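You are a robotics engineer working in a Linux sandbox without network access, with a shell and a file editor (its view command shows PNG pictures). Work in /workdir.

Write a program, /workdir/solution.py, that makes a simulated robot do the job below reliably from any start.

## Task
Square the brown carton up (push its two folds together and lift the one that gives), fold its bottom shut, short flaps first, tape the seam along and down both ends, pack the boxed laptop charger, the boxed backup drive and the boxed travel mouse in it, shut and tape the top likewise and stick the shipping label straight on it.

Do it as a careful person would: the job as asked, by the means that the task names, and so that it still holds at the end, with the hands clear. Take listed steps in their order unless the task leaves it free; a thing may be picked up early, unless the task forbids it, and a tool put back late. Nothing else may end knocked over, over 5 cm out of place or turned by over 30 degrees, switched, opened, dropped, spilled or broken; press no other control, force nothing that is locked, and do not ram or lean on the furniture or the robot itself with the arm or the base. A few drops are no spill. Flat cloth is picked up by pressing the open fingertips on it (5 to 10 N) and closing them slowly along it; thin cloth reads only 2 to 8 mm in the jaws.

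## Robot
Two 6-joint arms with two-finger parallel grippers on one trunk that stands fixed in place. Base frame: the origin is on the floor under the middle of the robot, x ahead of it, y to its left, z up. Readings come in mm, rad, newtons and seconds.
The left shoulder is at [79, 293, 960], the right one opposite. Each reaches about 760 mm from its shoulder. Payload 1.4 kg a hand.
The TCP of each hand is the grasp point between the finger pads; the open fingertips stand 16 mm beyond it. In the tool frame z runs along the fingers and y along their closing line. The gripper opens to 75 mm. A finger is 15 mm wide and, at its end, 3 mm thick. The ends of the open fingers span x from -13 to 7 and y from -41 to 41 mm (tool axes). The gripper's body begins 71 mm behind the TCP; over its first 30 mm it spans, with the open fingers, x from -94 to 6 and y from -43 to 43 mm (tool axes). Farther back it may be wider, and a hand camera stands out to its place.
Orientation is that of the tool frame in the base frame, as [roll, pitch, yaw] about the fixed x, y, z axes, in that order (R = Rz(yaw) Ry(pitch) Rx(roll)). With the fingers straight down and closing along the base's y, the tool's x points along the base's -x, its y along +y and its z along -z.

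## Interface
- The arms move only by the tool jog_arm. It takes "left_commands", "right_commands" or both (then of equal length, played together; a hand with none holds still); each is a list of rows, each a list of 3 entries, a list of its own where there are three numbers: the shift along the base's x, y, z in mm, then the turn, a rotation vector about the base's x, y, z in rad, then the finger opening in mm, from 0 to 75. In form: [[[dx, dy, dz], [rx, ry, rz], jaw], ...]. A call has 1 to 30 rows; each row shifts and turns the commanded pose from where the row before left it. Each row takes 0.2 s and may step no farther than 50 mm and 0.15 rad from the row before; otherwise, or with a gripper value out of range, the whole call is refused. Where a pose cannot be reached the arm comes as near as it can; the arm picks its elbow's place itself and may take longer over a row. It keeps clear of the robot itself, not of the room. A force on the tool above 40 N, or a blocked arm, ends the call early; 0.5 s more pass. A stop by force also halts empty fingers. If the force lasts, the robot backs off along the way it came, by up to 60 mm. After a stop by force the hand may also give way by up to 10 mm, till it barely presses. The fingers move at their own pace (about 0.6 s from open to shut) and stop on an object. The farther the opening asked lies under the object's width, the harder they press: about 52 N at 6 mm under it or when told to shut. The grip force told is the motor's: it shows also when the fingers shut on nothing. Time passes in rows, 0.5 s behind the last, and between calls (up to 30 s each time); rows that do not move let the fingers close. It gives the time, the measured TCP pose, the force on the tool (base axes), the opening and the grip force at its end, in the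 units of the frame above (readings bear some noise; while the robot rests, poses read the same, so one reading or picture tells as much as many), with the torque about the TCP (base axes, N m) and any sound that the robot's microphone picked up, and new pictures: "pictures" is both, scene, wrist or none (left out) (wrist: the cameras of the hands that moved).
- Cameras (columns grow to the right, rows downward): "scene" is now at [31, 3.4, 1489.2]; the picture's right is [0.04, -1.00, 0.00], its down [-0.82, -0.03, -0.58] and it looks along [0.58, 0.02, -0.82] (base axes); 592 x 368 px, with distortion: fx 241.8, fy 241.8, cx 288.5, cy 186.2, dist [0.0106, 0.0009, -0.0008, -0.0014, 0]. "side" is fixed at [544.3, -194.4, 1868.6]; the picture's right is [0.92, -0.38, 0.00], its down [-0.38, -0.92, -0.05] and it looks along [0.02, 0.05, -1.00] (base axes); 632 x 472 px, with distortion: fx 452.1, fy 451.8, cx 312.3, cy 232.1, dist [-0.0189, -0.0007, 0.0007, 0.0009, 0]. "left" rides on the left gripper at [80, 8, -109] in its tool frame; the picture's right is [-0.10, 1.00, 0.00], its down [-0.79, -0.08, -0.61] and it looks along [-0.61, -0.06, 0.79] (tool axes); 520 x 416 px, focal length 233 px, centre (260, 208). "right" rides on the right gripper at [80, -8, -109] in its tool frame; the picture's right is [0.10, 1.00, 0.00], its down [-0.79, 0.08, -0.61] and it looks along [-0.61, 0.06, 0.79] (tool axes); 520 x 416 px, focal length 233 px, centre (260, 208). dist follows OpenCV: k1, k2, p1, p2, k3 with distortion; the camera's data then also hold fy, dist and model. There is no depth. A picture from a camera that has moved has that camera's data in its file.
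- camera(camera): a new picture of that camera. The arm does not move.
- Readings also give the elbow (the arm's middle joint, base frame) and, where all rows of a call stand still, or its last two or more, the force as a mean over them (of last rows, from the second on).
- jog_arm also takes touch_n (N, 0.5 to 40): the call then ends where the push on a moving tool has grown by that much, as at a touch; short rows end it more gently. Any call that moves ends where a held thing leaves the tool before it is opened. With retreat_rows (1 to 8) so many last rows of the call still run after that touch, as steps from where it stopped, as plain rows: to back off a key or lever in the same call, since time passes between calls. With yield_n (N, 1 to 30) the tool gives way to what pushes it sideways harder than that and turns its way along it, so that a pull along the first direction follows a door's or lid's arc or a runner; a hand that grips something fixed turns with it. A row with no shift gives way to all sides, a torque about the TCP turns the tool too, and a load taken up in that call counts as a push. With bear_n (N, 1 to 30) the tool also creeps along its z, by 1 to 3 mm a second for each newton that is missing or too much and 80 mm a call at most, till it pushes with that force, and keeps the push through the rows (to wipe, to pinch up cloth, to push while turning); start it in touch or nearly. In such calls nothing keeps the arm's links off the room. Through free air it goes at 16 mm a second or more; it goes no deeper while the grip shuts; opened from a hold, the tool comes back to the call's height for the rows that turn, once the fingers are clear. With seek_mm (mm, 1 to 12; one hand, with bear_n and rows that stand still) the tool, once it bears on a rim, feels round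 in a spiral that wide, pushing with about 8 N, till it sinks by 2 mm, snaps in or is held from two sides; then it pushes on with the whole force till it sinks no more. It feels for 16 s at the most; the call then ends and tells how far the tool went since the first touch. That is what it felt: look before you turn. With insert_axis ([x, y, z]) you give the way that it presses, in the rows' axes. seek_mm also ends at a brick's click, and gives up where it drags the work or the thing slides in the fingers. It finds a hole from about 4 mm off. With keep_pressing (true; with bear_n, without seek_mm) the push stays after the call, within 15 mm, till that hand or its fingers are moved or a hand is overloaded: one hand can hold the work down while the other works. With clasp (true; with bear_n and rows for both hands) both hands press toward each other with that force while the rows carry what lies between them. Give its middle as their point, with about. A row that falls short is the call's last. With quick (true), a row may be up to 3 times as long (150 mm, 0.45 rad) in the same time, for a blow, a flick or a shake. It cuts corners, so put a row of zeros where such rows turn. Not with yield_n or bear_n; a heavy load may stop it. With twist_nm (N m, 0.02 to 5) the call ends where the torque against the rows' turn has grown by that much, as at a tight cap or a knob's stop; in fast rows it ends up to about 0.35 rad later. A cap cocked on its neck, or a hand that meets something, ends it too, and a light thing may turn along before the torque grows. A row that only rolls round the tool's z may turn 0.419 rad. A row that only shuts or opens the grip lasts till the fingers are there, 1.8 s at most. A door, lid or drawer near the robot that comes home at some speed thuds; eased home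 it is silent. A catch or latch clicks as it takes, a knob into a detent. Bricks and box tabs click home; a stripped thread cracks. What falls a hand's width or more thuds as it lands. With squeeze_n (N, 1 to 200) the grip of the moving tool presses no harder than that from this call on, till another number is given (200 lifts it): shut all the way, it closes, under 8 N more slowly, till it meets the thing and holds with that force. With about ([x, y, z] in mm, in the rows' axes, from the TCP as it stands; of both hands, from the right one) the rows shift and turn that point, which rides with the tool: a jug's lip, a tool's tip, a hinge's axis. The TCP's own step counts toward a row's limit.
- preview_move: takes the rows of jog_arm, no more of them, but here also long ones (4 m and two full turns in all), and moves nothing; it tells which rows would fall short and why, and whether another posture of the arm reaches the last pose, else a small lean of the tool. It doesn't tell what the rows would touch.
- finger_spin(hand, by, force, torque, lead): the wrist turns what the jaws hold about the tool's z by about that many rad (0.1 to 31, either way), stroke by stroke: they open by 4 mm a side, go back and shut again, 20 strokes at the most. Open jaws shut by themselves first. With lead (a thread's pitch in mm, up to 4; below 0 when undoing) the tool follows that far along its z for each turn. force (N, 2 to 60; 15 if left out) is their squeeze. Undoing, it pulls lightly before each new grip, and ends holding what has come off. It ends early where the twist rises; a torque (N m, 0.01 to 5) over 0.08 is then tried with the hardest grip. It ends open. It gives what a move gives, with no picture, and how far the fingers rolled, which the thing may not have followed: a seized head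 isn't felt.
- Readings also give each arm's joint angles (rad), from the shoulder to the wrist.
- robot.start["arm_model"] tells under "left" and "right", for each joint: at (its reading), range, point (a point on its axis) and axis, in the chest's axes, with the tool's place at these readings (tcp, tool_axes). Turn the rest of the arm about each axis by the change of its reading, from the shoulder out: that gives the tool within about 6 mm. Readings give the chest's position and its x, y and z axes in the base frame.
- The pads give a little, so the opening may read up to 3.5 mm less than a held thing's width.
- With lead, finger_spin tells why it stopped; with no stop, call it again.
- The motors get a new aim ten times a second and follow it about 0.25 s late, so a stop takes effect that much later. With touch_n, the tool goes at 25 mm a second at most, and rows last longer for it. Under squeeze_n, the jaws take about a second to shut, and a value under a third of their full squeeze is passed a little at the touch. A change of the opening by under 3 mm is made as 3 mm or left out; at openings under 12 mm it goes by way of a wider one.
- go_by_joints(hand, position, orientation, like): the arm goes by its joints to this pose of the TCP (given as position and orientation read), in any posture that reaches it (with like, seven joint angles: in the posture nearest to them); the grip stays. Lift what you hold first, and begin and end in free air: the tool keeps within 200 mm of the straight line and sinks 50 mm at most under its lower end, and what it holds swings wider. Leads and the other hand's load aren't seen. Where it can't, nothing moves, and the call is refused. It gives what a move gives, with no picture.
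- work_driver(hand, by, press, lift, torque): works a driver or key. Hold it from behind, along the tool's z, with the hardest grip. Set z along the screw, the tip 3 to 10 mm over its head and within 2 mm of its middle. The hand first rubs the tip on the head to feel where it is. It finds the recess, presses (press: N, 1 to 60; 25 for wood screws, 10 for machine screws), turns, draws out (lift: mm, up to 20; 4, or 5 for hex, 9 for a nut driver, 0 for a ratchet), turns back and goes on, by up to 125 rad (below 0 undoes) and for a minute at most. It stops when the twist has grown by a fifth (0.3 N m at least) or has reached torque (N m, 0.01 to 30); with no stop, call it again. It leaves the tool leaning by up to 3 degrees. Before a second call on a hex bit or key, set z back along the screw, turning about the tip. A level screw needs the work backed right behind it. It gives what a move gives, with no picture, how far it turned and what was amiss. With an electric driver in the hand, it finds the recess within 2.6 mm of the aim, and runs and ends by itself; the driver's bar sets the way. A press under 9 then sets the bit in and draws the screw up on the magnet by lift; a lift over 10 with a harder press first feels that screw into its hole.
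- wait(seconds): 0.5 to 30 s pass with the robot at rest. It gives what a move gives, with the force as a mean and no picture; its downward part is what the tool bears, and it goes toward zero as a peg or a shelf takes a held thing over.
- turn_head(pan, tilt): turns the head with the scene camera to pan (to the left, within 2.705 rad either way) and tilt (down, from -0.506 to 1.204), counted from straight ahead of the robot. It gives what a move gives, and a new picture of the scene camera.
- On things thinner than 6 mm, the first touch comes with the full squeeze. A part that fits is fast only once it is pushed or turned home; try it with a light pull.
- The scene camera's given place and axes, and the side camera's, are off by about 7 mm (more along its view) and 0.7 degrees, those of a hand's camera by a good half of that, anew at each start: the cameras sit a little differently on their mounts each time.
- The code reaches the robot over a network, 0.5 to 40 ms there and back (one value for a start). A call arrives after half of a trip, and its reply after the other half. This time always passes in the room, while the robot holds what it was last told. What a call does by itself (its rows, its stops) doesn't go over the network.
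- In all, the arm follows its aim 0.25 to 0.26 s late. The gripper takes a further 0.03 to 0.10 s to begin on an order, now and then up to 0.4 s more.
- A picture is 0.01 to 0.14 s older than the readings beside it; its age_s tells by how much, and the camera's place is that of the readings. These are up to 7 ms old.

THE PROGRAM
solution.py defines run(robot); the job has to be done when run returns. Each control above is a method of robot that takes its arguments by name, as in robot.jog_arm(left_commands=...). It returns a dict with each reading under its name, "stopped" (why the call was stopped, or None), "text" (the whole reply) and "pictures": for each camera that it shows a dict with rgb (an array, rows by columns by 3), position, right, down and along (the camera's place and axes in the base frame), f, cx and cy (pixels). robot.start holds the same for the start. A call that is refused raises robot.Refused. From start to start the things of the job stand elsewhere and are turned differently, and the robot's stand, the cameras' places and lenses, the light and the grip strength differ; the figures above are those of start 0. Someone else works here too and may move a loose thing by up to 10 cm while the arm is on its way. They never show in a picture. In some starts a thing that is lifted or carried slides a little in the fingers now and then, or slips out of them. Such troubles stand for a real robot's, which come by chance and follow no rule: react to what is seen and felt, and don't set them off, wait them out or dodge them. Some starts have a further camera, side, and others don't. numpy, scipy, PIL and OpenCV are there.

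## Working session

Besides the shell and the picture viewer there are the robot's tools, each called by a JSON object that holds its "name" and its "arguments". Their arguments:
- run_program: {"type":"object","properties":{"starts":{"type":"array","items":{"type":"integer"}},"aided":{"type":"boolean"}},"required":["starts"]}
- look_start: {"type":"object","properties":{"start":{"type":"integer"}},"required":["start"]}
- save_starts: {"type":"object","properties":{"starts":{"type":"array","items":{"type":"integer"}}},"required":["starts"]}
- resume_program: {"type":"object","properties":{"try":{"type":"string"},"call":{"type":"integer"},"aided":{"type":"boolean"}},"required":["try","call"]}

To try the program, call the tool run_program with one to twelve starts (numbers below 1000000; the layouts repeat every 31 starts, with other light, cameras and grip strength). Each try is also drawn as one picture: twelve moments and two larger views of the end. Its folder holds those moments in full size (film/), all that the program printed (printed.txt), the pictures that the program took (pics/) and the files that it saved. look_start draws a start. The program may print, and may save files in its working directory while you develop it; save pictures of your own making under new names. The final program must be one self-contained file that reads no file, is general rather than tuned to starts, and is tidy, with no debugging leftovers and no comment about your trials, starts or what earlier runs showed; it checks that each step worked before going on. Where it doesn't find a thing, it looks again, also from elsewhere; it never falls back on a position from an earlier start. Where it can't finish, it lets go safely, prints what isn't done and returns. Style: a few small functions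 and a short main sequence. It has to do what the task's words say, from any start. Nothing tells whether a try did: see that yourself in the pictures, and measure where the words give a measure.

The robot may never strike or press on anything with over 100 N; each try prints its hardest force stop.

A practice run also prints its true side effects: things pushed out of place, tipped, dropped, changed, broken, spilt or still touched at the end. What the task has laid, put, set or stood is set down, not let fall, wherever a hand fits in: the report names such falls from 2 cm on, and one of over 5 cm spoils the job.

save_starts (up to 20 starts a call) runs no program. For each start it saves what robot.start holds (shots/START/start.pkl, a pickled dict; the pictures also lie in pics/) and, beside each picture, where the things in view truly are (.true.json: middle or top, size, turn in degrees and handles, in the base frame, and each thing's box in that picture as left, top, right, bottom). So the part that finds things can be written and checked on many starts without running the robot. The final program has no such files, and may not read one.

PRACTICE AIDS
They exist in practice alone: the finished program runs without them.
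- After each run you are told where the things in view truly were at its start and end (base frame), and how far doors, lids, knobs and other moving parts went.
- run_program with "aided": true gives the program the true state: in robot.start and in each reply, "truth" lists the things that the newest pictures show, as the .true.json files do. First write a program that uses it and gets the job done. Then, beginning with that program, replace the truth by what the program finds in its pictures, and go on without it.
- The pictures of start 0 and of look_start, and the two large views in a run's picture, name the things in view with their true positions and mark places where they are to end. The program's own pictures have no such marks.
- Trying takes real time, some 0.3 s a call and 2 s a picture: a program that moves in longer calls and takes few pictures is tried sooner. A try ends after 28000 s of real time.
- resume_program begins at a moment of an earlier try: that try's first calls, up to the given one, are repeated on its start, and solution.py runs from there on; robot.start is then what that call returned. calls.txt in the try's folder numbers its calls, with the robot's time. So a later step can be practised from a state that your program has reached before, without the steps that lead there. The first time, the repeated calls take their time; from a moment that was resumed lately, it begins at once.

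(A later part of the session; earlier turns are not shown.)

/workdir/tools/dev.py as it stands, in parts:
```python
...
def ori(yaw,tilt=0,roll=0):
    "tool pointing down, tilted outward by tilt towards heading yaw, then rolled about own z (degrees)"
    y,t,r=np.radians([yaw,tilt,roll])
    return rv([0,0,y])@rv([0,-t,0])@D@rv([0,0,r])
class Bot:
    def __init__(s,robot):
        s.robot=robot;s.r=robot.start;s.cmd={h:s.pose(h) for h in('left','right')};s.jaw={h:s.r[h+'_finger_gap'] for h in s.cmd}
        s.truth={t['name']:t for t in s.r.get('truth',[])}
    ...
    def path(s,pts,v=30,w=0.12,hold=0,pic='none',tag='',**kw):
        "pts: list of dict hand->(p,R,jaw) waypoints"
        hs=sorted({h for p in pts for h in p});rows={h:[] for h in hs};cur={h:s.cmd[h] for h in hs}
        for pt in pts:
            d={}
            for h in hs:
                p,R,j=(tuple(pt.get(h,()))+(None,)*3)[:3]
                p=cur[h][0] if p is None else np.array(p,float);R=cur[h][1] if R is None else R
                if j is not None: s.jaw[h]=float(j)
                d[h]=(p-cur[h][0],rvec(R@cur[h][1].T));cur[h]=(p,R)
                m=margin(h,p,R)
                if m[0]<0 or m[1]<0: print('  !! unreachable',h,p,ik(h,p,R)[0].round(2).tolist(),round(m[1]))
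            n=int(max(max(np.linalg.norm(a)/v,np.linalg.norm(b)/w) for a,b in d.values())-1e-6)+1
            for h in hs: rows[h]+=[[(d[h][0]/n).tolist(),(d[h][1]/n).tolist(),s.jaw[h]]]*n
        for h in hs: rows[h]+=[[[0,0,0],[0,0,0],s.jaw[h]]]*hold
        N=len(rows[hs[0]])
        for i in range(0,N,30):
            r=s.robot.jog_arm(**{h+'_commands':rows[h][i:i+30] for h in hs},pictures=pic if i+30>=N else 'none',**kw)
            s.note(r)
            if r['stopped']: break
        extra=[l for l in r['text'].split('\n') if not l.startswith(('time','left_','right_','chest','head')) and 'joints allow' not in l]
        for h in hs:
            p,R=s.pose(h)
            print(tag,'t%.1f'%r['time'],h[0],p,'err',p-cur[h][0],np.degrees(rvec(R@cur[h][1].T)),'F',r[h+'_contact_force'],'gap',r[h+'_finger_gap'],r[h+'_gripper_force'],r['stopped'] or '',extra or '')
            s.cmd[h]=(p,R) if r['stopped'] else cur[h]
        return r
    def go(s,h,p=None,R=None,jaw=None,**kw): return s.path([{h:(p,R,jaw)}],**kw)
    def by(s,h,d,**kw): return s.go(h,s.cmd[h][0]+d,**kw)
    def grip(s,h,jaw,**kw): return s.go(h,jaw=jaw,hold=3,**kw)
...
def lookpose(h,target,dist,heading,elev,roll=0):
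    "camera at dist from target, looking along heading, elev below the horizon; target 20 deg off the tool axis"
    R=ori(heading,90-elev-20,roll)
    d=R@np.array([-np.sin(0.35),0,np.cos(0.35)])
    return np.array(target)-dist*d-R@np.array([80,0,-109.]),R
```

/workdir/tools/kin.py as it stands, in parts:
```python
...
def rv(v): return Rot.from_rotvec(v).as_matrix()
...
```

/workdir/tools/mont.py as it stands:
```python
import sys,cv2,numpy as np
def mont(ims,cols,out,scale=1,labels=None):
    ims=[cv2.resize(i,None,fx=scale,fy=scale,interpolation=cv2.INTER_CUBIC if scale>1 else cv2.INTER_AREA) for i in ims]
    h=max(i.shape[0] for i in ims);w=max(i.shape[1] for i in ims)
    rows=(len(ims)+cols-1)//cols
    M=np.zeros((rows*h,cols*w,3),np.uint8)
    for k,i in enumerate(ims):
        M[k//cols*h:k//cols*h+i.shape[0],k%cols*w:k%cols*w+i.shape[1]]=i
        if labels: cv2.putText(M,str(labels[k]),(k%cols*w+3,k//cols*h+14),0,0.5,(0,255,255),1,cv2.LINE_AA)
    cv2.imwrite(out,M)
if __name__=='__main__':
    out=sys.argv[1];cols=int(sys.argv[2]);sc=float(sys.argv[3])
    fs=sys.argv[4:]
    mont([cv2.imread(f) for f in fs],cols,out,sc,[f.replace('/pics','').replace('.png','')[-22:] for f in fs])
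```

{"name": "run_program", "arguments": {"starts": [1], "aided": true}}

```text
start 1: the program ran to its end; ended at 67 s after 54 calls; force stops 0; side effects: carton right is still touched; picture: runs/005_start1/film.png
truly, at the start (base frame, mm): brown carton middle [450.0, -115.0, 742.0], turned -90.0 degrees; boxed laptop charger middle [350.0, 186.0, 757.0], turned 62.0 degrees; brown carton inside top [410.0, -115.0, 818.0], turned -90.0 degrees; boxed backup drive middle [489.0, 132.0, 752.0], turned -122.0 degrees; boxed travel mouse middle [402.0, 323.0, 758.0], turned 32.0 degrees; shipping label middle [614.0, 120.0, 815.0], turned -90.0 degrees; brown carton left bottom flap middle [370.0, -85.0, 748.0], turned to 0.0 degrees (shut 90.0, open 0.0); brown carton front bottom flap middle [366.0, -115.0, 742.0], turned to 0.0 degrees (shut 90.0, open 0.0); brown carton left wall middle [450.0, -85.0, 748.0], turned to 2.0 degrees (shut 90.0, open 0.0); brown carton back bottom flap middle [366.0, -265.0, 751.0], turned to 0.0 degrees (shut 90.0, open 0.0); brown carton back wall middle [450.0, -265.0, 751.0], turned to 178.0 degrees (shut 90.0, open 0.0); brown carton left top flap middle [530.0, -85.0, 748.0], turned to 0.0 degrees (shut 90.0, open 0.0); brown carton front top flap middle [534.0, -115.0, 742.0], turned to 0.0 degrees (shut 90.0, open 0.0); brown carton back top flap middle [534.0, -265.0, 751.0], turned to 0.0 degrees (shut 90.0, open 0.0); label feeder middle [640.0, 120.0, 777.0], turned -90.0 degrees
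truly, at the end (base frame, mm): brown carton middle [456.0, -127.0, 742.0], turned -81.0 degrees; boxed laptop charger middle [350.0, 186.0, 757.0], turned 62.0 degrees; boxed backup drive middle [489.0, 132.0, 752.0], turned -122.0 degrees; boxed travel mouse middle [402.0, 323.0, 758.0], turned 32.0 degrees; shipping label middle [614.0, 120.0, 815.0], turned -90.0 degrees; brown carton left wall middle [440.0, -29.0, 818.0], turned to 84.1 degrees (shut 90.0, open 0.0); brown carton right wall middle [475.0, -240.0, 818.0], turned to 84.1 degrees (shut 90.0, open 0.0); brown carton right bottom flap middle [396.0, -253.0, 818.0], turned to -0.0 degrees (shut 90.0, open 0.0); brown carton left top flap middle [519.0, -16.0, 818.0], turned to 0.0 degrees (shut 90.0, open 0.0); brown carton left bottom flap middle [361.0, -43.0, 818.0], turned to 1.3 degrees (shut 90.0, open 0.0); brown carton back wall middle [459.0, -142.0, 895.0], turned to 95.9 degrees (shut 90.0, open 0.0); brown carton back bottom flap middle [376.0, -156.0, 896.0], turned to -1.2 degrees (shut 90.0, open 0.0); brown carton right top flap middle [554.0, -227.0, 818.0], turned to -0.0 degrees (shut 90.0, open 0.0); brown carton back top flap middle [541.0, -128.0, 895.0], turned to 0.0 degrees (shut 90.0, open 0.0); brown carton front top flap middle [539.0, -113.0, 742.0], turned to 1.1 degrees (shut 90.0, open 0.0); brown carton front bottom flap middle [373.0, -141.0, 742.0], turned to 0.0 degrees (shut 90.0, open 0.0)
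truly, parts that move: brown carton left bottom flap turns from 90 (shut) to 0 (open) degrees: 0 at the start, 0 to 8.7 on the way, 1.3 at the end; brown carton front bottom flap turns from 90 (shut) to 0 (open) degrees: 0 at the start, 0 to 0 on the way, 0 at the end; brown carton left wall turns from 90 (shut) to 0 (open) degrees: 2 at the start, 2 to 135 on the way, 84.1 at the end; brown carton back bottom flap turns from 90 (shut) to 0 (open) degrees: 0 at the start, -3.9 to 0 on the way, -1.2 at the end; brown carton back wall turns from 90 (shut) to 0 (open) degrees: 178 at the start, 45 to 178 on the way, 95.9 at the end; brown carton left top flap turns from 90 (shut) to 0 (open) degrees: 0 at the start, 0 to 0 on the way, 0 at the end; brown carton front top flap turns from 90 (shut) to 0 (open) degrees: 0 at the start, 0 to 1.1 on the way, 1.1 at the end; brown carton back top flap turns from 90 (shut) to 0 (open) degrees: 0 at the start, 0 to 0 on the way, 0 at the end
84.4  [474.0, -231.0, 743.0] [-0.99, -0.16, 0.0]
  !! unreachable left [446.1  75.6 863.3] [0.4, 0.31, 2.23, -0.0, 1.03, -2.22] 235
 t46.7 l [446.8  22.9 765.2] err [  0.7 -52.7 -98.1] [-0.2 -0.5  1.5] F [0.0, -0.7, -0.5] gap 0.0 42.3  ['left hand out of reach, approached as far as the arm can: row 2 (row 2: joint 6 at its end (1 is at the shoulder); short by 9.0 mm and 0.017 rad)']
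     [456.0, -127.0, 742.0] -81.0 0  
    back bottom flap [376.0, -155.0, 896.0] -1.3  [414.0, -149.0, 895.0] [0.16, -0.99, 0.0]
    back top flap [541.0, -128.0, 895.0] 0.0  [504.0, -134.0, 895.0] [-0.16, 0.99, 0.0]
    back wall [459.0, -141.0, 895.0] 95.6  [476.0, -245.0, 893.0] [-0.99, -0.16, 0.0]
    front bottom flap [373.0, -141.0, 742.0] 0.0  [411.0, -135.0, 742.0] [-0.16, 0.99, 0.0]
    front top flap [539.0, -113.0, 742.0] 1.1  [501.0, -120.0, 742.0] [0.16, -0.99, 0.0]
    inside [417.0, -134.0, 818.0] -81.0   
    left bottom flap [361.0, -43.0, 818.0] 1.4  [399.0, -36.0, 819.0] [0.02, -0.1, 1.0]
    left top flap [519.0, -16.0, 819.0] 0.0  [481.0, -22.0, 819.0] [-0.02, 0.1, -1.0]
    left wall [440.0, -29.0, 819.0] 84.4  [441.0, -38.0, 893.0] [-0.99, -0.16, 0.0]
    right bottom flap [396.0, -253.0, 818.0] -0.0  [434.0, -246.0, 818.0] [-0.02, 0.1, -1.0]
    right top flap [554.0, -227.0, 818.0] -0.0  [516.0, -233.0, 818.0] [0.02, -0.1, 1.0]
    right wall [475.0, -240.0, 818.0] 84.4  [473.0, -231.0, 743.0] [-0.99, -0.16, 0.0]
     [456.0, -127.0, 742.0] -81.0 0  
    back bottom flap [376.0, -156.0, 896.0] -1.2  [414.0, -149.0, 895.0] [0.16, -0.99, 0.0]
    back top flap [541.0, -128.0, 895.0] 0.0  [504.0, -135.0, 895.0] [-0.16, 0.99, 0.0]
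    back wall [459.0, -142.0, 895.0] 95.9  [476.0, -246.0, 893.0] [-0.99, -0.16, 0.0]
    front bottom flap [373.0, -141.0, 742.0] 0.0  [411.0, -134.0, 742.0] [-0.16, 0.99, 0.0]
    front top flap [539.0, -113.0, 742.0] 1.1  [501.0, -120.0, 742.0] [0.16, -0.99, 0.0]
    inside [417.0, -134.0, 818.0] -81.0   
    left bottom flap [361.0, -43.0, 818.0] 1.3  [399.0, -36.0, 818.0] [0.02, -0.1, 0.99]
    left top flap [519.0, -16.0, 818.0] 0.0  [481.0, -22.0, 818.0] [-0.02, 0.1, -0.99]
    left wall [440.0, -29.0, 818.0] 84.1  [441.0, -38.0, 893.0] [-0.99, -0.16, 0.0]
    right bottom flap [396.0, -253.0, 818.0] -0.0  [434.0, -247.0, 818.0] [-0.02, 0.1, -0.99]
    right top flap [554.0, -227.0, 818.0] -0.0  [516.0, -233.0, 818.0] [0.02, -0.1, 0.99]
    right wall [475.0, -240.0, 818.0] 84.1  [473.0, -231.0, 743.0] [-0.99, -0.16, 0.0]
```

```bash
cd /workdir; grep -v '^    ' runs/005_start1/printed.txt | cut -c1-170
```

```text
-90 [-0.9 -0.3 -0. ] (array([ 0.4,  0.9,  1.8, -0.2,  1. ,  0.9]), np.float64(152.15689437396685))
90 [ 0.9  0.3 -0. ] (array([ 0.6,  0.8,  2.1, -0.4,  1.1, -2.1]), np.float64(215.45915317559638))
  !! unreachable left [446.1  15.6 811.3] [0.56, 0.55, 2.17, -0.24, 1.12, -2.08] 222
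 t5.8 l [443.8  17.6 811.7] err [-2.3  2.   0.4] [0.4 0.9 1.8] F [-1.6, 0.7, 1.2] gap 0.0 43.0  
 t5.8 r [ 440.9 -395.1  816. ] err [-3.9 -0.8  1.5] [-0.5  0.7 -0.3] F [-1.2, 1.9, 0.0] gap 0.0 42.2  
  !! unreachable left [446.1  15.6 771.3] [0.56, 0.68, 2.18, -0.38, 1.12, -2.08] 223
 t6.9 l [443.6  17.7 771. ] err [-2.5  2.1 -0.3] [0.7 1.1 1.7] F [-0.8, 0.9, 1.5] gap 0.0 42.6  
  !! unreachable left [446.1  15.6 767.3] [0.56, 0.69, 2.17, -0.39, 1.12, -2.08] 223
 t8.0 l [444.4  17.1 768.1] err [-1.7  1.5  0.8] [0.5 0.9 1.7] F [-1.2, 0.1, 0.9] gap 0.0 42.3  
  !! unreachable left [446.1  15.6 763.3] [0.56, 0.71, 2.17, -0.41, 1.12, -2.08] 223
 t9.2 l [444.3  17.9 763.2] err [-1.8  2.3 -0.1] [0.5 0.9 1.7] F [-0.7, 0.3, 0.9] gap 0.0 42.5  
  !! unreachable left [446.1  15.6 759.3] [0.56, 0.72, 2.17, -0.42, 1.12, -2.08] 222
 t10.3 l [444.1  17.2 759.5] err [-2.   1.6  0.2] [0.5 0.8 1.6] F [-1.1, 0.9, 1.1] gap 0.0 42.1  
  !! unreachable left [446.1  15.6 755.3] [0.56, 0.74, 2.17, -0.43, 1.12, -2.08] 222
 t11.4 l [444.2  17.7 755.6] err [-1.9  2.1  0.3] [0.5 0.9 1.6] F [-1.3, 0.3, 1.6] gap 0.0 42.4  
  !! unreachable left [446.1  15.6 751.3] [0.56, 0.75, 2.17, -0.44, 1.12, -2.08] 222
 t12.6 l [444.2  17.6 752.3] err [-1.9  2.   1. ] [0.5 0.8 1.6] F [-0.3, 0.6, 1.9] gap 0.0 42.2  
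  !! unreachable left [446.1  15.6 747.3] [0.56, 0.77, 2.17, -0.46, 1.12, -2.08] 221
 t13.7 l [444.5  17.  748. ] err [-1.6  1.4  0.7] [0.4 0.9 1.6] F [0.7, 0.1, 0.8] gap 0.0 41.5  
  !! unreachable left [446.1  15.6 743.3] [0.56, 0.78, 2.16, -0.47, 1.12, -2.08] 221
 t14.8 l [444.1  17.2 744.3] err [-2.   1.6  1. ] [0.5 0.8 1.6] F [-0.4, 0.2, 0.6] gap 0.0 42.9  
 t15.9 r [ 442.3 -395.   776.8] err [-2.5 -0.7  2.3] [-0.4  0.6 -0.2] F [0.2, 0.0, 0.7] gap 0.0 42.2  
 t17.1 r [ 443.6 -395.   772.9] err [-1.2 -0.7  2.4] [-0.4  0.4 -0.1] F [0.3, -0.3, 0.3] gap 0.0 42.5  
 t18.2 r [ 443.1 -395.   769. ] err [-1.7 -0.7  2.5] [-0.4  0.4 -0.1] F [1.0, 0.6, 0.6] gap 0.0 42.4  
 t19.4 r [ 442.8 -396.   764.7] err [-2.  -1.7  2.2] [-0.4  0.4 -0.4] F [-0.6, 0.1, -0.5] gap 0.0 42.3  
 t20.5 r [ 443.  -395.9  760.8] err [-1.8 -1.6  2.3] [-0.4  0.5 -0.2] F [-0.9, -0.7, 0.6] gap 0.0 42.8  
 t21.6 r [ 442.7 -396.3  756.5] err [-2.1 -2.   2. ] [-0.4  0.6 -0.3] F [-1.0, 0.6, 0.5] gap 0.0 42.4  
 t22.7 r [ 442.7 -396.3  753. ] err [-2.1 -2.   2.5] [-0.4  0.4 -0.3] F [0.0, -0.2, 0.9] gap 0.0 42.6  
 t23.9 r [ 442.8 -395.1  751.5] err [-2.  -0.8  5. ] [-0.1  0.4 -0.2] F [-3.2, -0.3, 11.4] gap 0.0 42.4  
 t24.9 r [ 443.2 -392.8  751.2] err [-1.6 -8.5  4.7] [-1.8  0.3 -0. ] F [-3.6, -3.9, 15.5] gap 0.0 42.5  
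 t25.9 r [ 443.4 -391.3  751. ] err [ -1.4 -17.    4.5] [-4.2  0.5 -0.4] F [-4.7, -6.7, 17.2] gap 0.0 42.1  
 t26.8 r [ 443.8 -389.9  751.4] err [ -1.  -25.6   4.9] [-6.8  0.4 -0.5] F [-5.3, -7.9, 15.4] gap 0.0 42.9  
 t27.8 r [ 444.1 -388.2  751.5] err [ -0.7 -33.9   5. ] [-9.3  0.5 -0.9] F [-4.8, -11.5, 14.0] gap 0.0 42.3  
 t28.9 r [ 446.4 -362.   763.3] err [ 1.6 -8.2 -1.8] [-2.3 -0.4 -0.1] F [0.0, -1.3, -1.6] gap 0.0 42.7  
5 [2.0, 178.0] [449.0, -102.0, 744.0]
 t30.1 r [ 447.2 -360.   777.1] err [ 2.4 -7.9 -0.6] [-2.3 -0.6 -0.1] F [0.0, -2.9, -1.4] gap 0.0 42.1  
10 [2.0, 178.0] [449.0, -101.0, 748.0]
 t31.5 r [ 449.5 -355.7  801.4] err [  4.7 -10.1  -0.7] [-2.6 -1.2  0. ] F [0.4, -4.1, -0.8] gap 0.0 42.0  
20 [2.0, 178.0] [449.0, -99.0, 755.0]
 t32.8 r [ 452.3 -350.   824.7] err [  7.5 -15.1  -0.3] [-4.  -1.8 -0.1] F [0.2, -4.7, -0.8] gap 0.0 42.4  
30 [2.0, 178.0] [449.0, -98.0, 762.0]
 t34.4 r [ 457.3 -330.   849. ] err [ 12.5 -25.2   1. ] [-6.9 -2.9 -0.9] F [1.1, -8.4, 1.4] gap 0.0 42.1  
45 [10.4, 169.6] [448.0, -87.0, 763.0]
 t35.9 r [ 451.  -289.5  870.4] err [  6.2 -12.7   1. ] [-3.5 -1.5 -0.4] F [0.7, -4.1, 1.5] gap 0.0 42.4  
60 [53.9, 126.1] [448.0, -90.0, 742.0]
 t37.5 r [ 453.2 -259.2  887.1] err [  8.4 -14.9   4.2] [-3.8 -2.5 -0.3] F [-1.5, -6.6, 8.3] gap 0.0 41.7  
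75 [67.7, 112.3] [449.0, -91.0, 742.0]
 t39.1 r [ 453.1 -218.4  897.4] err [ 8.3 -9.1  9.9] [-2.3 -2.9 -0.3] F [-3.9, -4.9, 14.5] gap 0.0 42.4  
90 [85.2, 94.8] [450.0, -91.0, 743.0]
 t40.6 r [ 457.1 -175.8  889.9] err [12.3 -1.4  7. ] [-0.3 -3.6  0.3] F [2.5, -2.9, 2.0] gap 0.0 42.6  
105 [112.9, 67.1] [455.0, -115.0, 744.0]
 t42.2 r [ 448.1 -150.3  872. ] err [ 3.3 -8.5  2.6] [-2.  -1.3  0.2] F [-0.5, -2.6, 0.7] gap 0.0 42.1  
120 [135.0, 45.0] [457.0, -137.0, 751.0]
 t45.8 r [ 445.7 -264.   888.1] err [ 0.9 -2.2 -1.3] [-0.5 -0.2 -0.6] F [-0.2, -0.3, -1.9] gap 0.0 41.4  
  !! unreachable left [446.1  75.6 863.3] [0.4, 0.31, 2.23, -0.0, 1.03, -2.22] 235
 t46.7 l [446.8  22.9 765.2] err [  0.7 -52.7 -98.1] [-0.2 -0.5  1.5] F [0.0, -0.7, -0.5] gap 0.0 42.3  ['left hand out of reach, approached as far as the arm can: row 2 
```

View /workdir/runs/005_start1/film.png

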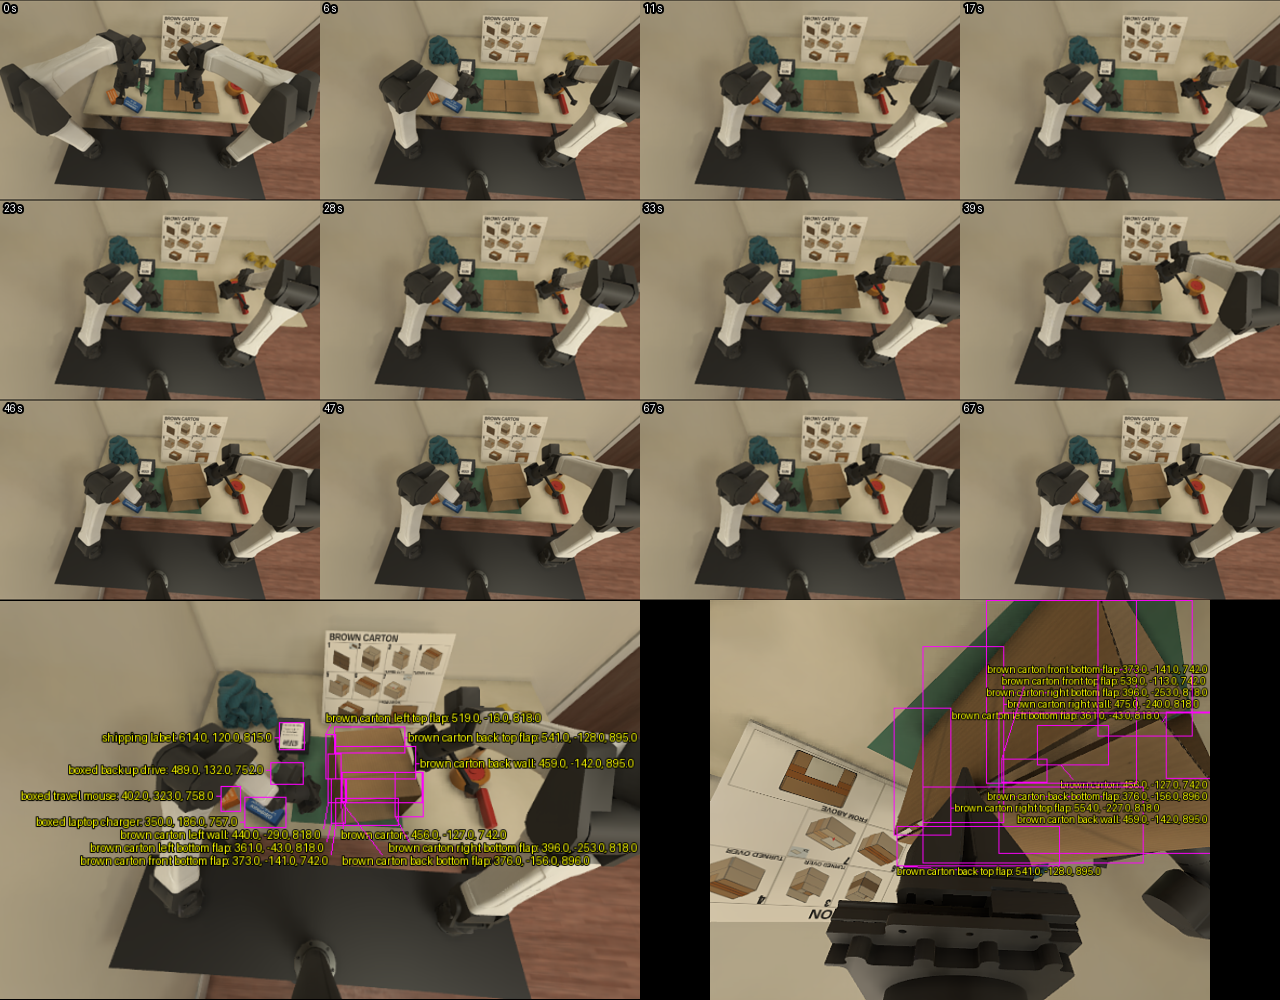

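```bash
cd /workdir
cat > solution.py <<'E'
import sys; sys.path.insert(0,'/workdir/tools')
from dev import *
def run(robot):
    b=Bot(robot)
    b.path([{'left':([300,300,950],D),'right':([330,-480,920],ori(0,10))}],hold=2,pic='both')
    g=b.truth['red tape gun'];print(g)
    G=rv([0,0,np.radians(g['yaw'])]);H=np.array(g['handles'][0])+G@[25,0,0]
    R=ori(g['yaw'],30)
    b.go('right',H-R@[0,0,70],R,55,hold=2,pic='wrist')
    b.go('right',H,R,55,v=15,hold=2,pic='wrist')
    b.grip('right',0,pic='wrist');print(b.truth['red tape gun'])
    b.by('right',[0,0,100],v=15,hold=2,pic='wrist');print(b.truth['red tape gun'])
    Rg=G.T@R
    def gun(p,Gn): return np.array(p)-Gn@[215,-35,0],Gn@Rg
    Gn=rv([0,0,1.3])
    b.go('right',*gun([450,-50,850],Gn),hold=2,pic='both');print(b.truth['red tape gun'])
    T=[450,-50,850]
    for hd,el,d in[(-50,70,170),(-50,30,170),(-10,40,170),(-90,40,170)]:
        b.go('left',*lookpose('left',T,d,hd,el),hold=1,pic='wrist')
    b.go('left',[300,300,950],D)
    Gn=rv([0,0,1.0])@rv([-1.2,0,0])
    b.go('right',*gun([450,-50,870],Gn),hold=2,pic='both');print(b.truth['red tape gun'])
    b.go('left',*lookpose('left',[450,-50,870],170,-50,50),hold=1,pic='wrist')
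    b.go('left',[300,300,950],D)
    Gn=rv([0,0,1.0])@rv([1.2,0,0])
    b.go('right',*gun([450,-50,870],Gn),hold=2,pic='both');print(b.truth['red tape gun'])
    b.go('left',*lookpose('left',[450,-50,870],170,-50,50),hold=1,pic='wrist')
E
```

```text
(no output)
```

{"name": "run_program", "arguments": {"starts": [1], "aided": true}}

```text
start 1: the program crashed; ended at 0 s after 1 calls; force stops 0; side effects: none; picture: runs/006_start1/film.png
truly, at the start (base frame, mm): brown carton middle [450.0, -115.0, 742.0], turned -90.0 degrees; boxed laptop charger middle [350.0, 186.0, 757.0], turned 62.0 degrees; brown carton inside top [410.0, -115.0, 818.0], turned -90.0 degrees; boxed backup drive middle [489.0, 132.0, 752.0], turned -122.0 degrees; boxed travel mouse middle [402.0, 323.0, 758.0], turned 32.0 degrees; shipping label middle [614.0, 120.0, 815.0], turned -90.0 degrees; brown carton left bottom flap middle [370.0, -85.0, 748.0], turned to 0.0 degrees (shut 90.0, open 0.0); brown carton front bottom flap middle [366.0, -115.0, 742.0], turned to 0.0 degrees (shut 90.0, open 0.0); brown carton left wall middle [450.0, -85.0, 748.0], turned to 2.0 degrees (shut 90.0, open 0.0); brown carton back bottom flap middle [366.0, -265.0, 751.0], turned to 0.0 degrees (shut 90.0, open 0.0); brown carton back wall middle [450.0, -265.0, 751.0], turned to 178.0 degrees (shut 90.0, open 0.0); brown carton left top flap middle [530.0, -85.0, 748.0], turned to 0.0 degrees (shut 90.0, open 0.0); brown carton front top flap middle [534.0, -115.0, 742.0], turned to 0.0 degrees (shut 90.0, open 0.0); brown carton back top flap middle [534.0, -265.0, 751.0], turned to 0.0 degrees (shut 90.0, open 0.0); label feeder middle [640.0, 120.0, 777.0], turned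 -90.0 degrees
truly, at the end (base frame, mm): brown carton middle [450.0, -115.0, 742.0], turned -90.0 degrees; boxed laptop charger middle [350.0, 186.0, 757.0], turned 62.0 degrees; brown carton inside top [410.0, -115.0, 818.0], turned -90.0 degrees; boxed backup drive middle [489.0, 132.0, 752.0], turned -122.0 degrees; boxed travel mouse middle [402.0, 323.0, 758.0], turned 32.0 degrees; shipping label middle [614.0, 120.0, 815.0], turned -90.0 degrees; brown carton left bottom flap middle [370.0, -85.0, 748.0], turned to 0.0 degrees (shut 90.0, open 0.0); brown carton front bottom flap middle [366.0, -115.0, 742.0], turned to 0.0 degrees (shut 90.0, open 0.0); brown carton left wall middle [450.0, -85.0, 748.0], turned to 2.0 degrees (shut 90.0, open 0.0); brown carton back bottom flap middle [366.0, -265.0, 751.0], turned to 0.0 degrees (shut 90.0, open 0.0); brown carton back wall middle [450.0, -265.0, 751.0], turned to 178.0 degrees (shut 90.0, open 0.0); brown carton left top flap middle [530.0, -85.0, 748.0], turned to 0.0 degrees (shut 90.0, open 0.0); brown carton front top flap middle [534.0, -115.0, 742.0], turned to 0.0 degrees (shut 90.0, open 0.0); brown carton back top flap middle [534.0, -265.0, 751.0], turned to 0.0 degrees (shut 90.0, open 0.0); label feeder middle [640.0, 120.0, 777.0], turned -90.0 degrees
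truly, parts that move: brown carton left bottom flap turns from 90 (shut) to 0 (open) degrees: 0 at the start, 0 to 0 on the way, 0 at the end; brown carton front bottom flap turns from 90 (shut) to 0 (open) degrees: 0 at the start, 0 to 0 on the way, 0 at the end; brown carton left wall turns from 90 (shut) to 0 (open) degrees: 2 at the start, 2 to 2 on the way, 2 at the end; brown carton back bottom flap turns from 90 (shut) to 0 (open) degrees: 0 at the start, 0 to 0 on the way, 0 at the end; brown carton back wall turns from 90 (shut) to 0 (open) degrees: 178 at the start, 178 to 178 on the way, 178 at the end; brown carton left top flap turns from 90 (shut) to 0 (open) degrees: 0 at the start, 0 to 0 on the way, 0 at the end; brown carton front top flap turns from 90 (shut) to 0 (open) degrees: 0 at the start, 0 to 0 on the way, 0 at the end; brown carton back top flap turns from 90 (shut) to 0 (open) degrees: 0 at the start, 0 to 0 on the way, 0 at the end
Traceback (most recent call last):
  File "solution.py", line 5, in run
    b.path([{'left':([300,300,950],D),'right':([330,-480,920],ori(0,10))}],hold=2,pic='both')
    ~~~~~~^^^^^^^^^^^^^^^^^^^^^^^^^^^^^^^^^^^^^^^^^^^^^^^^^^^^^^^^^^^^^^^^^^^^^^^^^^^^^^^^^^^
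  File "/workdir/tools/dev.py", line 41, in path
    r=s.robot.jog_arm(**{h+'_commands':rows[h][i:i+30] for h in hs},pictures=pic if i+30>=N else 'none',**kw)
Refused: 75.1 is not a number from 0 to 75
```

```bash
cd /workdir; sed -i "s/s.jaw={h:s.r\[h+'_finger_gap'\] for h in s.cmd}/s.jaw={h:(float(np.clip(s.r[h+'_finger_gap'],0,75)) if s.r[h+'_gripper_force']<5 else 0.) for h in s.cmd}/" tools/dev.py
```

```text
(no output)
```

{"name": "run_program", "arguments": {"starts": [1], "aided": true}}

```text
start 1: the program ran to its end; ended at 44 s after 16 calls; force stops 0; side effects: ct gun is still touched; picture: runs/007_start1/film.png
truly, at the start (base frame, mm): brown carton middle [450.0, -115.0, 742.0], turned -90.0 degrees; boxed laptop charger middle [350.0, 186.0, 757.0], turned 62.0 degrees; brown carton inside top [410.0, -115.0, 818.0], turned -90.0 degrees; boxed backup drive middle [489.0, 132.0, 752.0], turned -122.0 degrees; boxed travel mouse middle [402.0, 323.0, 758.0], turned 32.0 degrees; shipping label middle [614.0, 120.0, 815.0], turned -90.0 degrees; brown carton left bottom flap middle [370.0, -85.0, 748.0], turned to 0.0 degrees (shut 90.0, open 0.0); brown carton front bottom flap middle [366.0, -115.0, 742.0], turned to 0.0 degrees (shut 90.0, open 0.0); brown carton left wall middle [450.0, -85.0, 748.0], turned to 2.0 degrees (shut 90.0, open 0.0); brown carton back bottom flap middle [366.0, -265.0, 751.0], turned to 0.0 degrees (shut 90.0, open 0.0); brown carton back wall middle [450.0, -265.0, 751.0], turned to 178.0 degrees (shut 90.0, open 0.0); brown carton left top flap middle [530.0, -85.0, 748.0], turned to 0.0 degrees (shut 90.0, open 0.0); brown carton front top flap middle [534.0, -115.0, 742.0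], turned to 0.0 degrees (shut 90.0, open 0.0); brown carton back top flap middle [534.0, -265.0, 751.0], turned to 0.0 degrees (shut 90.0, open 0.0); label feeder middle [640.0, 120.0, 777.0], turned -90.0 degrees
truly, at the end (base frame, mm): brown carton middle [496.0, -133.0, 742.0], turned -105.0 degrees; boxed laptop charger middle [350.0, 186.0, 757.0], turned 62.0 degrees; brown carton inside top [458.0, -123.0, 818.0], turned -105.0 degrees; boxed backup drive middle [489.0, 132.0, 752.0], turned -122.0 degrees; boxed travel mouse middle [402.0, 323.0, 758.0], turned 32.0 degrees; shipping label middle [614.0, 120.0, 815.0], turned -90.0 degrees; red tape gun middle [348.0, -161.0, 887.0], turned 60.0 degrees; brown carton back bottom flap middle [377.0, -257.0, 751.0], turned to 0.0 degrees (shut 90.0, open 0.0); brown carton back wall middle [459.0, -278.0, 751.0], turned to 178.0 degrees (shut 90.0, open 0.0); brown carton front bottom flap middle [415.0, -112.0, 742.0], turned to -0.0 degrees (shut 90.0, open 0.0); brown carton left bottom flap middle [426.0, -84.0, 748.0], turned to 0.4 degrees (shut 90.0, open 0.0); brown carton left wall middle [504.0, -104.0, 748.0], turned to 2.0 degrees (shut 90.0, open 0.0); brown carton back top flap middle [540.0, -299.0, 751.0], turned to 0.0 degrees (shut 90.0, open 0.0); brown carton front top flap middle [577.0, -154.0, 742.0], turned to 0.0 degrees (shut 90.0, open 0.0); label feeder middle [640.0, 120.0, 777.0], turned -90.0 degrees; brown carton left top flap middle [581.0, -124.0, 748.0], turned to 0.0 degrees (shut 90.0, open 0.0)
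truly, parts that move: brown carton left bottom flap turns from 90 (shut) to 0 (open) degrees: 0 at the start, 0 to 0.4 on the way, 0.4 at the end; brown carton front bottom flap turns from 90 (shut) to 0 (open) degrees: 0 at the start, 0 to 0 on the way, -0 at the end; brown carton left wall turns from 90 (shut) to 0 (open) degrees: 2 at the start, 2 to 2 on the way, 2 at the end; brown carton back bottom flap turns from 90 (shut) to 0 (open) degrees: 0 at the start, 0 to 0 on the way, 0 at the end; brown carton back wall turns from 90 (shut) to 0 (open) degrees: 178 at the start, 178 to 178 on the way, 178 at the end; brown carton left top flap turns from 90 (shut) to 0 (open) degrees: 0 at the start, 0 to 0 on the way, 0 at the end; brown carton front top flap turns from 90 (shut) to 0 (open) degrees: 0 at the start, 0 to 0 on the way, 0 at the end; brown carton back top flap turns from 90 (shut) to 0 (open) degrees: 0 at the start, 0 to 0 on the way, 0 at the end
 'tilt': 3, 'foot_top_z': [816.0, 893.0], 'handles': [[376.0, -520.0, 860.0]]}
 t14.3 r [ 357.5 -256.7  848.1] err [-1.3 -8.9 -1.9] [-2.9  0.4 -0.6] F [0.7, 0.5, -3.2] gap 21.8 57.2  
{'name': 'red tape gun', 'centre': [361.0, -183.0, 840.0], 'size': [307.0, 125.0, 58.0], 'yaw': 74.0, 'tilt': 5, 'foot_top_z': [796.0, 883.0], 'handles': [[352.0, -277.0, 847.0]]}
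  !! unreachable left [464.  -66.6 900.7] [0.75, 1.26, 0.24, 1.64, 1.57, -0.13] -81
 t17.0 l [419.   30.6 916.5] err [-45.   97.2  15.8] [-1.1 -0.6 14.5] F [-0.1, 0.6, 1.4] gap 75.1 0.0  ['left hand out of reach, approached as far as the arm can: row 11 (row 11: joint 4 at its end (1 is at the shoulder); short by 26.0 mm and 0.052 rad)']
 t19.0 l [389.8  66.6 909.9] err [-49.9 104.4   7.1] [-4.8  7.6 11.4] F [0.0, -0.4, -0.6] gap 75.1 0.0  
 t20.9 l [397.7  51.  917.6] err [-45.9  99.9  12.8] [-7.3  0.7 11.1] F [-1.5, 1.2, 0.3] gap 75.1 0.0  
 t24.1 l [403.6  58.7 917. ] err [-46.4 102.2  12.2] [-0.3  6.4 12.9] F [-1.7, 1.3, 0.6] gap 75.1 0.1  
 t27.4 l [253.6 401.3 960.5] err [-46.4 101.3  10.5] [-0.6 -1.  13.1] F [-2.1, -0.1, -0.9] gap 75.1 0.0  
  !! unreachable right [ 323.2 -224.1  837.4] [0.84, 0.66, 3.06, -1.69, 2.37, -1.03] 434
 t30.3 r [ 319.9 -223.4  825.2] err [ -3.3   0.7 -12.2] [-1.5  7.2  2.4] F [0.4, 1.1, -2.3] gap 21.8 57.0  ['right hand out of reach, approached as far as the arm can: row 11 (row 11: joint 3 at its end (1 is at the shoulder); short by 3.0 mm and 0.052 rad)']
{'name': 'red tape gun', 'centre': [349.0, -158.0, 809.0], 'size': [307.0, 125.0, 58.0], 'yaw': 59.0, 'tilt': 63, 'foot_top_z': [731.0, 887.0], 'handles': [[309.0, -241.0, 830.0]]}
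 t33.7 l [403.   51.4 935.5] err [-49.  103.7  10.4] [-2.6  3.5 13.7] F [-2.4, 0.8, -1.7] gap 75.1 0.1  
 t36.8 l [256.3 400.3 960.5] err [-43.7 100.3  10.5] [-0.3 -1.  14.8] F [-1.4, 0.3, -0.9] gap 75.1 0.1  
  !! unreachable right [ 323.2 -224.1  902.6] [-0.12, 0.86, 1.5, 1.8, 0.64, -1.31] 99
 t41.1 r [ 326.4 -230.9  883.9] err [  3.2  -6.8 -18.7] [-10.  -13.    2.2] F [-1.0, -0.7, -5.0] gap 21.8 56.6  ['right hand out of reach, approached as far as the arm can: row 19 (row 19: joint 4 at its end (1 is at the shoulder); short by 4.0 mm and 0.122 rad)']
{'name': 'red tape gun', 'centre': [348.0, -161.0, 887.0], 'size': [307.0, 125.0, 58.0], 'yaw': 60.0, 'tilt': 50, 'foot_top_z': [819.0, 955.0], 'handles': [[311.0, -248.0, 875.0]]}
 t44.5 l [401.4  50.3 936.1] err [-50.6 102.6  11. ] [-2.8  3.5 13.6] F [-0.8, 1.1, -0.5] gap 75.1 0.0
```

```bash
cd /workdir; head -12 runs/007_start1/printed.txt | cut -c1-190; python3 - <<'E'
import cv2,glob,sys
sys.path.insert(0,'tools')
from mont import mont
fs=sorted(glob.glob('runs/007_start1/pics/*_left.png'))[2:]
fr=sorted(glob.glob('runs/007_start1/pics/*_right.png'))[3:5]
mont([cv2.rotate(cv2.imread(f)[:300],cv2.ROTATE_180) for f in fs[:6]+fr],2,'v/a.png',1.5,[f[-13:] for f in fs[:6]+fr])
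E
```

```text
 t3.6 l [297.7 299.1 950. ] err [-2.3 -0.9  0. ] [-0.2  0.4  0.6] F [0.9, 0.0, 0.9] gap 75.1 0.1  
 t3.6 r [ 328.  -480.5  921.1] err [-2.  -0.5  1.1] [-0.   0.5 -0.6] F [0.6, 1.1, 0.0] gap 75.1 0.1  
{'name': 'red tape gun', 'centre': [479.0, -500.0, 769.0], 'size': [307.0, 125.0, 58.0], 'yaw': 0.0, 'tilt': 0, 'foot_top_z': [740.0, 798.0], 'handles': [[386.0, -517.0, 769.0]]}
 t5.3 r [ 373.3 -517.4  830.1] err [-2.7 -0.4  0.5] [ 0.2  0.7 -0.5] F [0.8, 0.2, 1.4] gap 55.1 0.0  
 t7.3 r [ 408.5 -515.2  770.7] err [-2.5  1.8  1.7] [0.5 0.2 0.6] F [0.0, 0.8, 0.5] gap 55.1 0.0  
 t8.8 r [ 408.9 -515.   770.5] err [-2.1  2.   1.5] [0.3 0.3 0.7] F [-2.0, 0.3, 3.1] gap 22.0 56.8  
{'name': 'red tape gun', 'centre': [480.0, -502.0, 769.0], 'size': [307.0, 125.0, 58.0], 'yaw': 1.0, 'tilt': 0, 'foot_top_z': [740.0, 798.0], 'handles': [[386.0, -521.0, 769.0]]}
 t11.2 r [ 400.4 -513.4  862.4] err [-10.6   3.6  -6.6] [ 0.4  3.  -0.1] F [0.6, -0.2, -5.1] gap 21.8 57.1  
{'name': 'red tape gun', 'centre': [470.0, -502.0, 855.0], 'size': [307.0, 125.0, 58.0], 'yaw': 0.0, 'tilt': 3, 'foot_top_z': [816.0, 893.0], 'handles': [[376.0, -520.0, 860.0]]}
 t14.3 r [ 357.5 -256.7  848.1] err [-1.3 -8.9 -1.9] [-2.9  0.4 -0.6] F [0.7, 0.5, -3.2] gap 21.8 57.2  
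{'name': 'red tape gun', 'centre': [361.0, -183.0, 840.0], 'size': [307.0, 125.0, 58.0], 'yaw': 74.0, 'tilt': 5, 'foot_top_z': [796.0, 883.0], 'handles': [[352.0, -277.0, 847.0]]}
  !! unreachable left [464.  -66.6 900.7] [0.75, 1.26, 0.24, 1.64, 1.57, -0.13] -81
```

View /workdir/v/a.png

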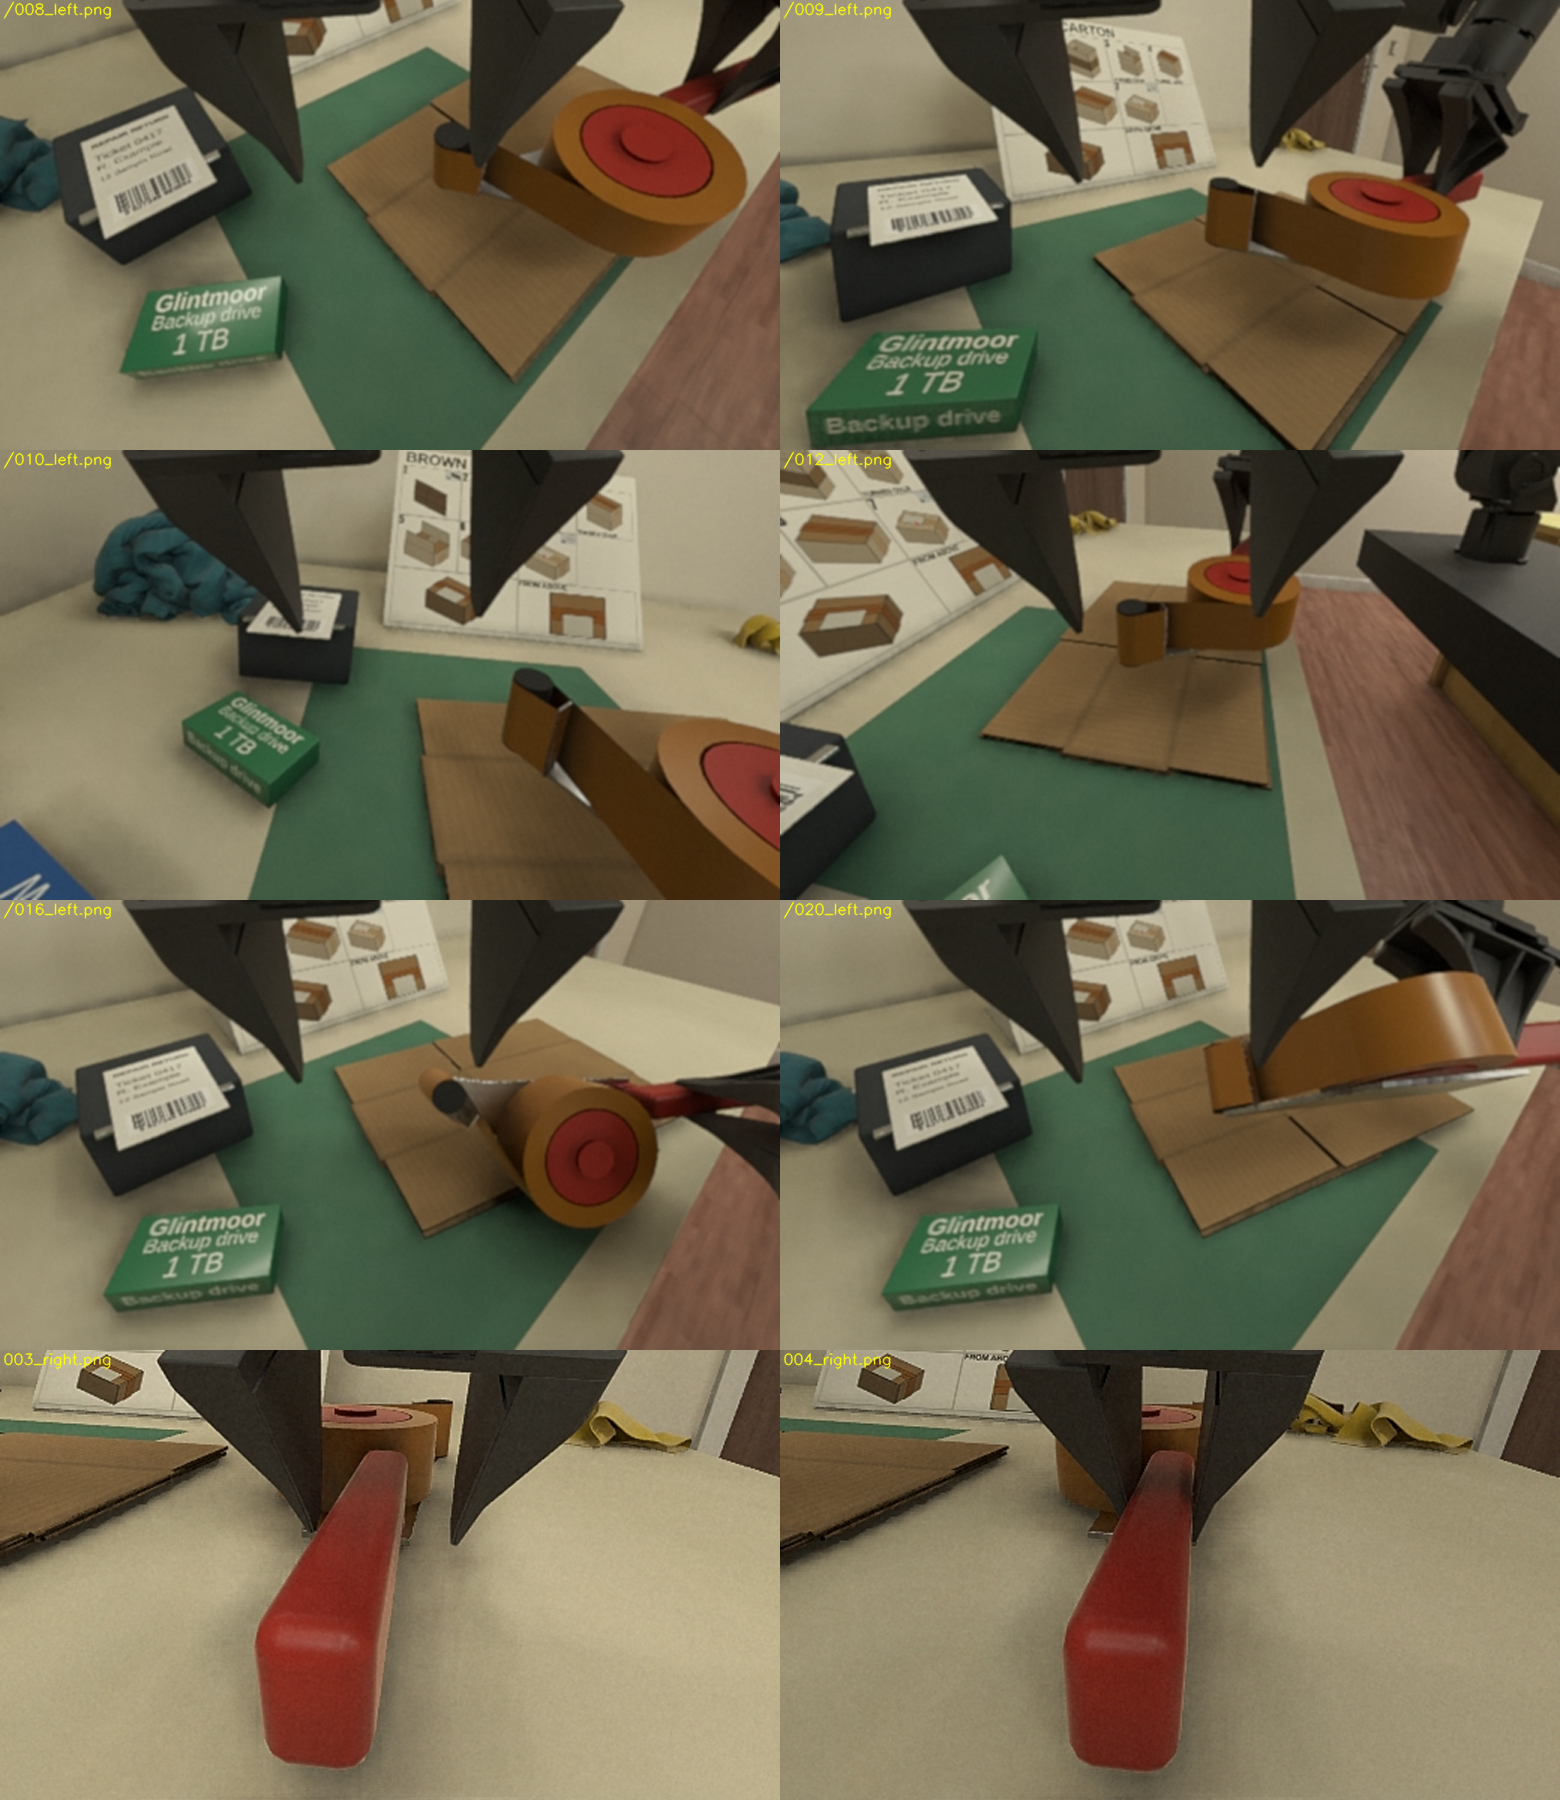

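```bash
cd /workdir; python3 - <<'E'
s=open('tools/dev.py').read()
s=s.replace("            if r['stopped']: break","            short='out of reach' in r['text']\n            if r['stopped'] or short: break")
s=s.replace("s.cmd[h]=(p,R) if r['stopped'] else cur[h]","s.cmd[h]=(p,R) if r['stopped'] or short else cur[h]")
open('tools/dev.py','w').write(s)
E
cat > solution.py <<'E'
import sys; sys.path.insert(0,'/workdir/tools')
from dev import *
def run(robot):
    b=Bot(robot)
    Rg=ori(0,30)
    def gun(p,Gn): return np.array(p)-Gn@[200,-25,0],Gn@Rg
    T=[360,20,830]
    b.go('right',*gun([360,-20,870],rv([0,0,1.5])),hold=2)
    b.go('right',*gun(T,rv([0,0,1.5])),hold=2,pic='both');print(b.truth['red tape gun'])
    for hd,el,d in[(-40,75,170),(-40,75,140),(0,50,140),(-80,50,140)]:
        p,R=lookpose('left',T,d,hd,el)
        b.go('left',p+[0,0,15],R,hold=1,pic='wrist')
E
```

```text
(no output)
```

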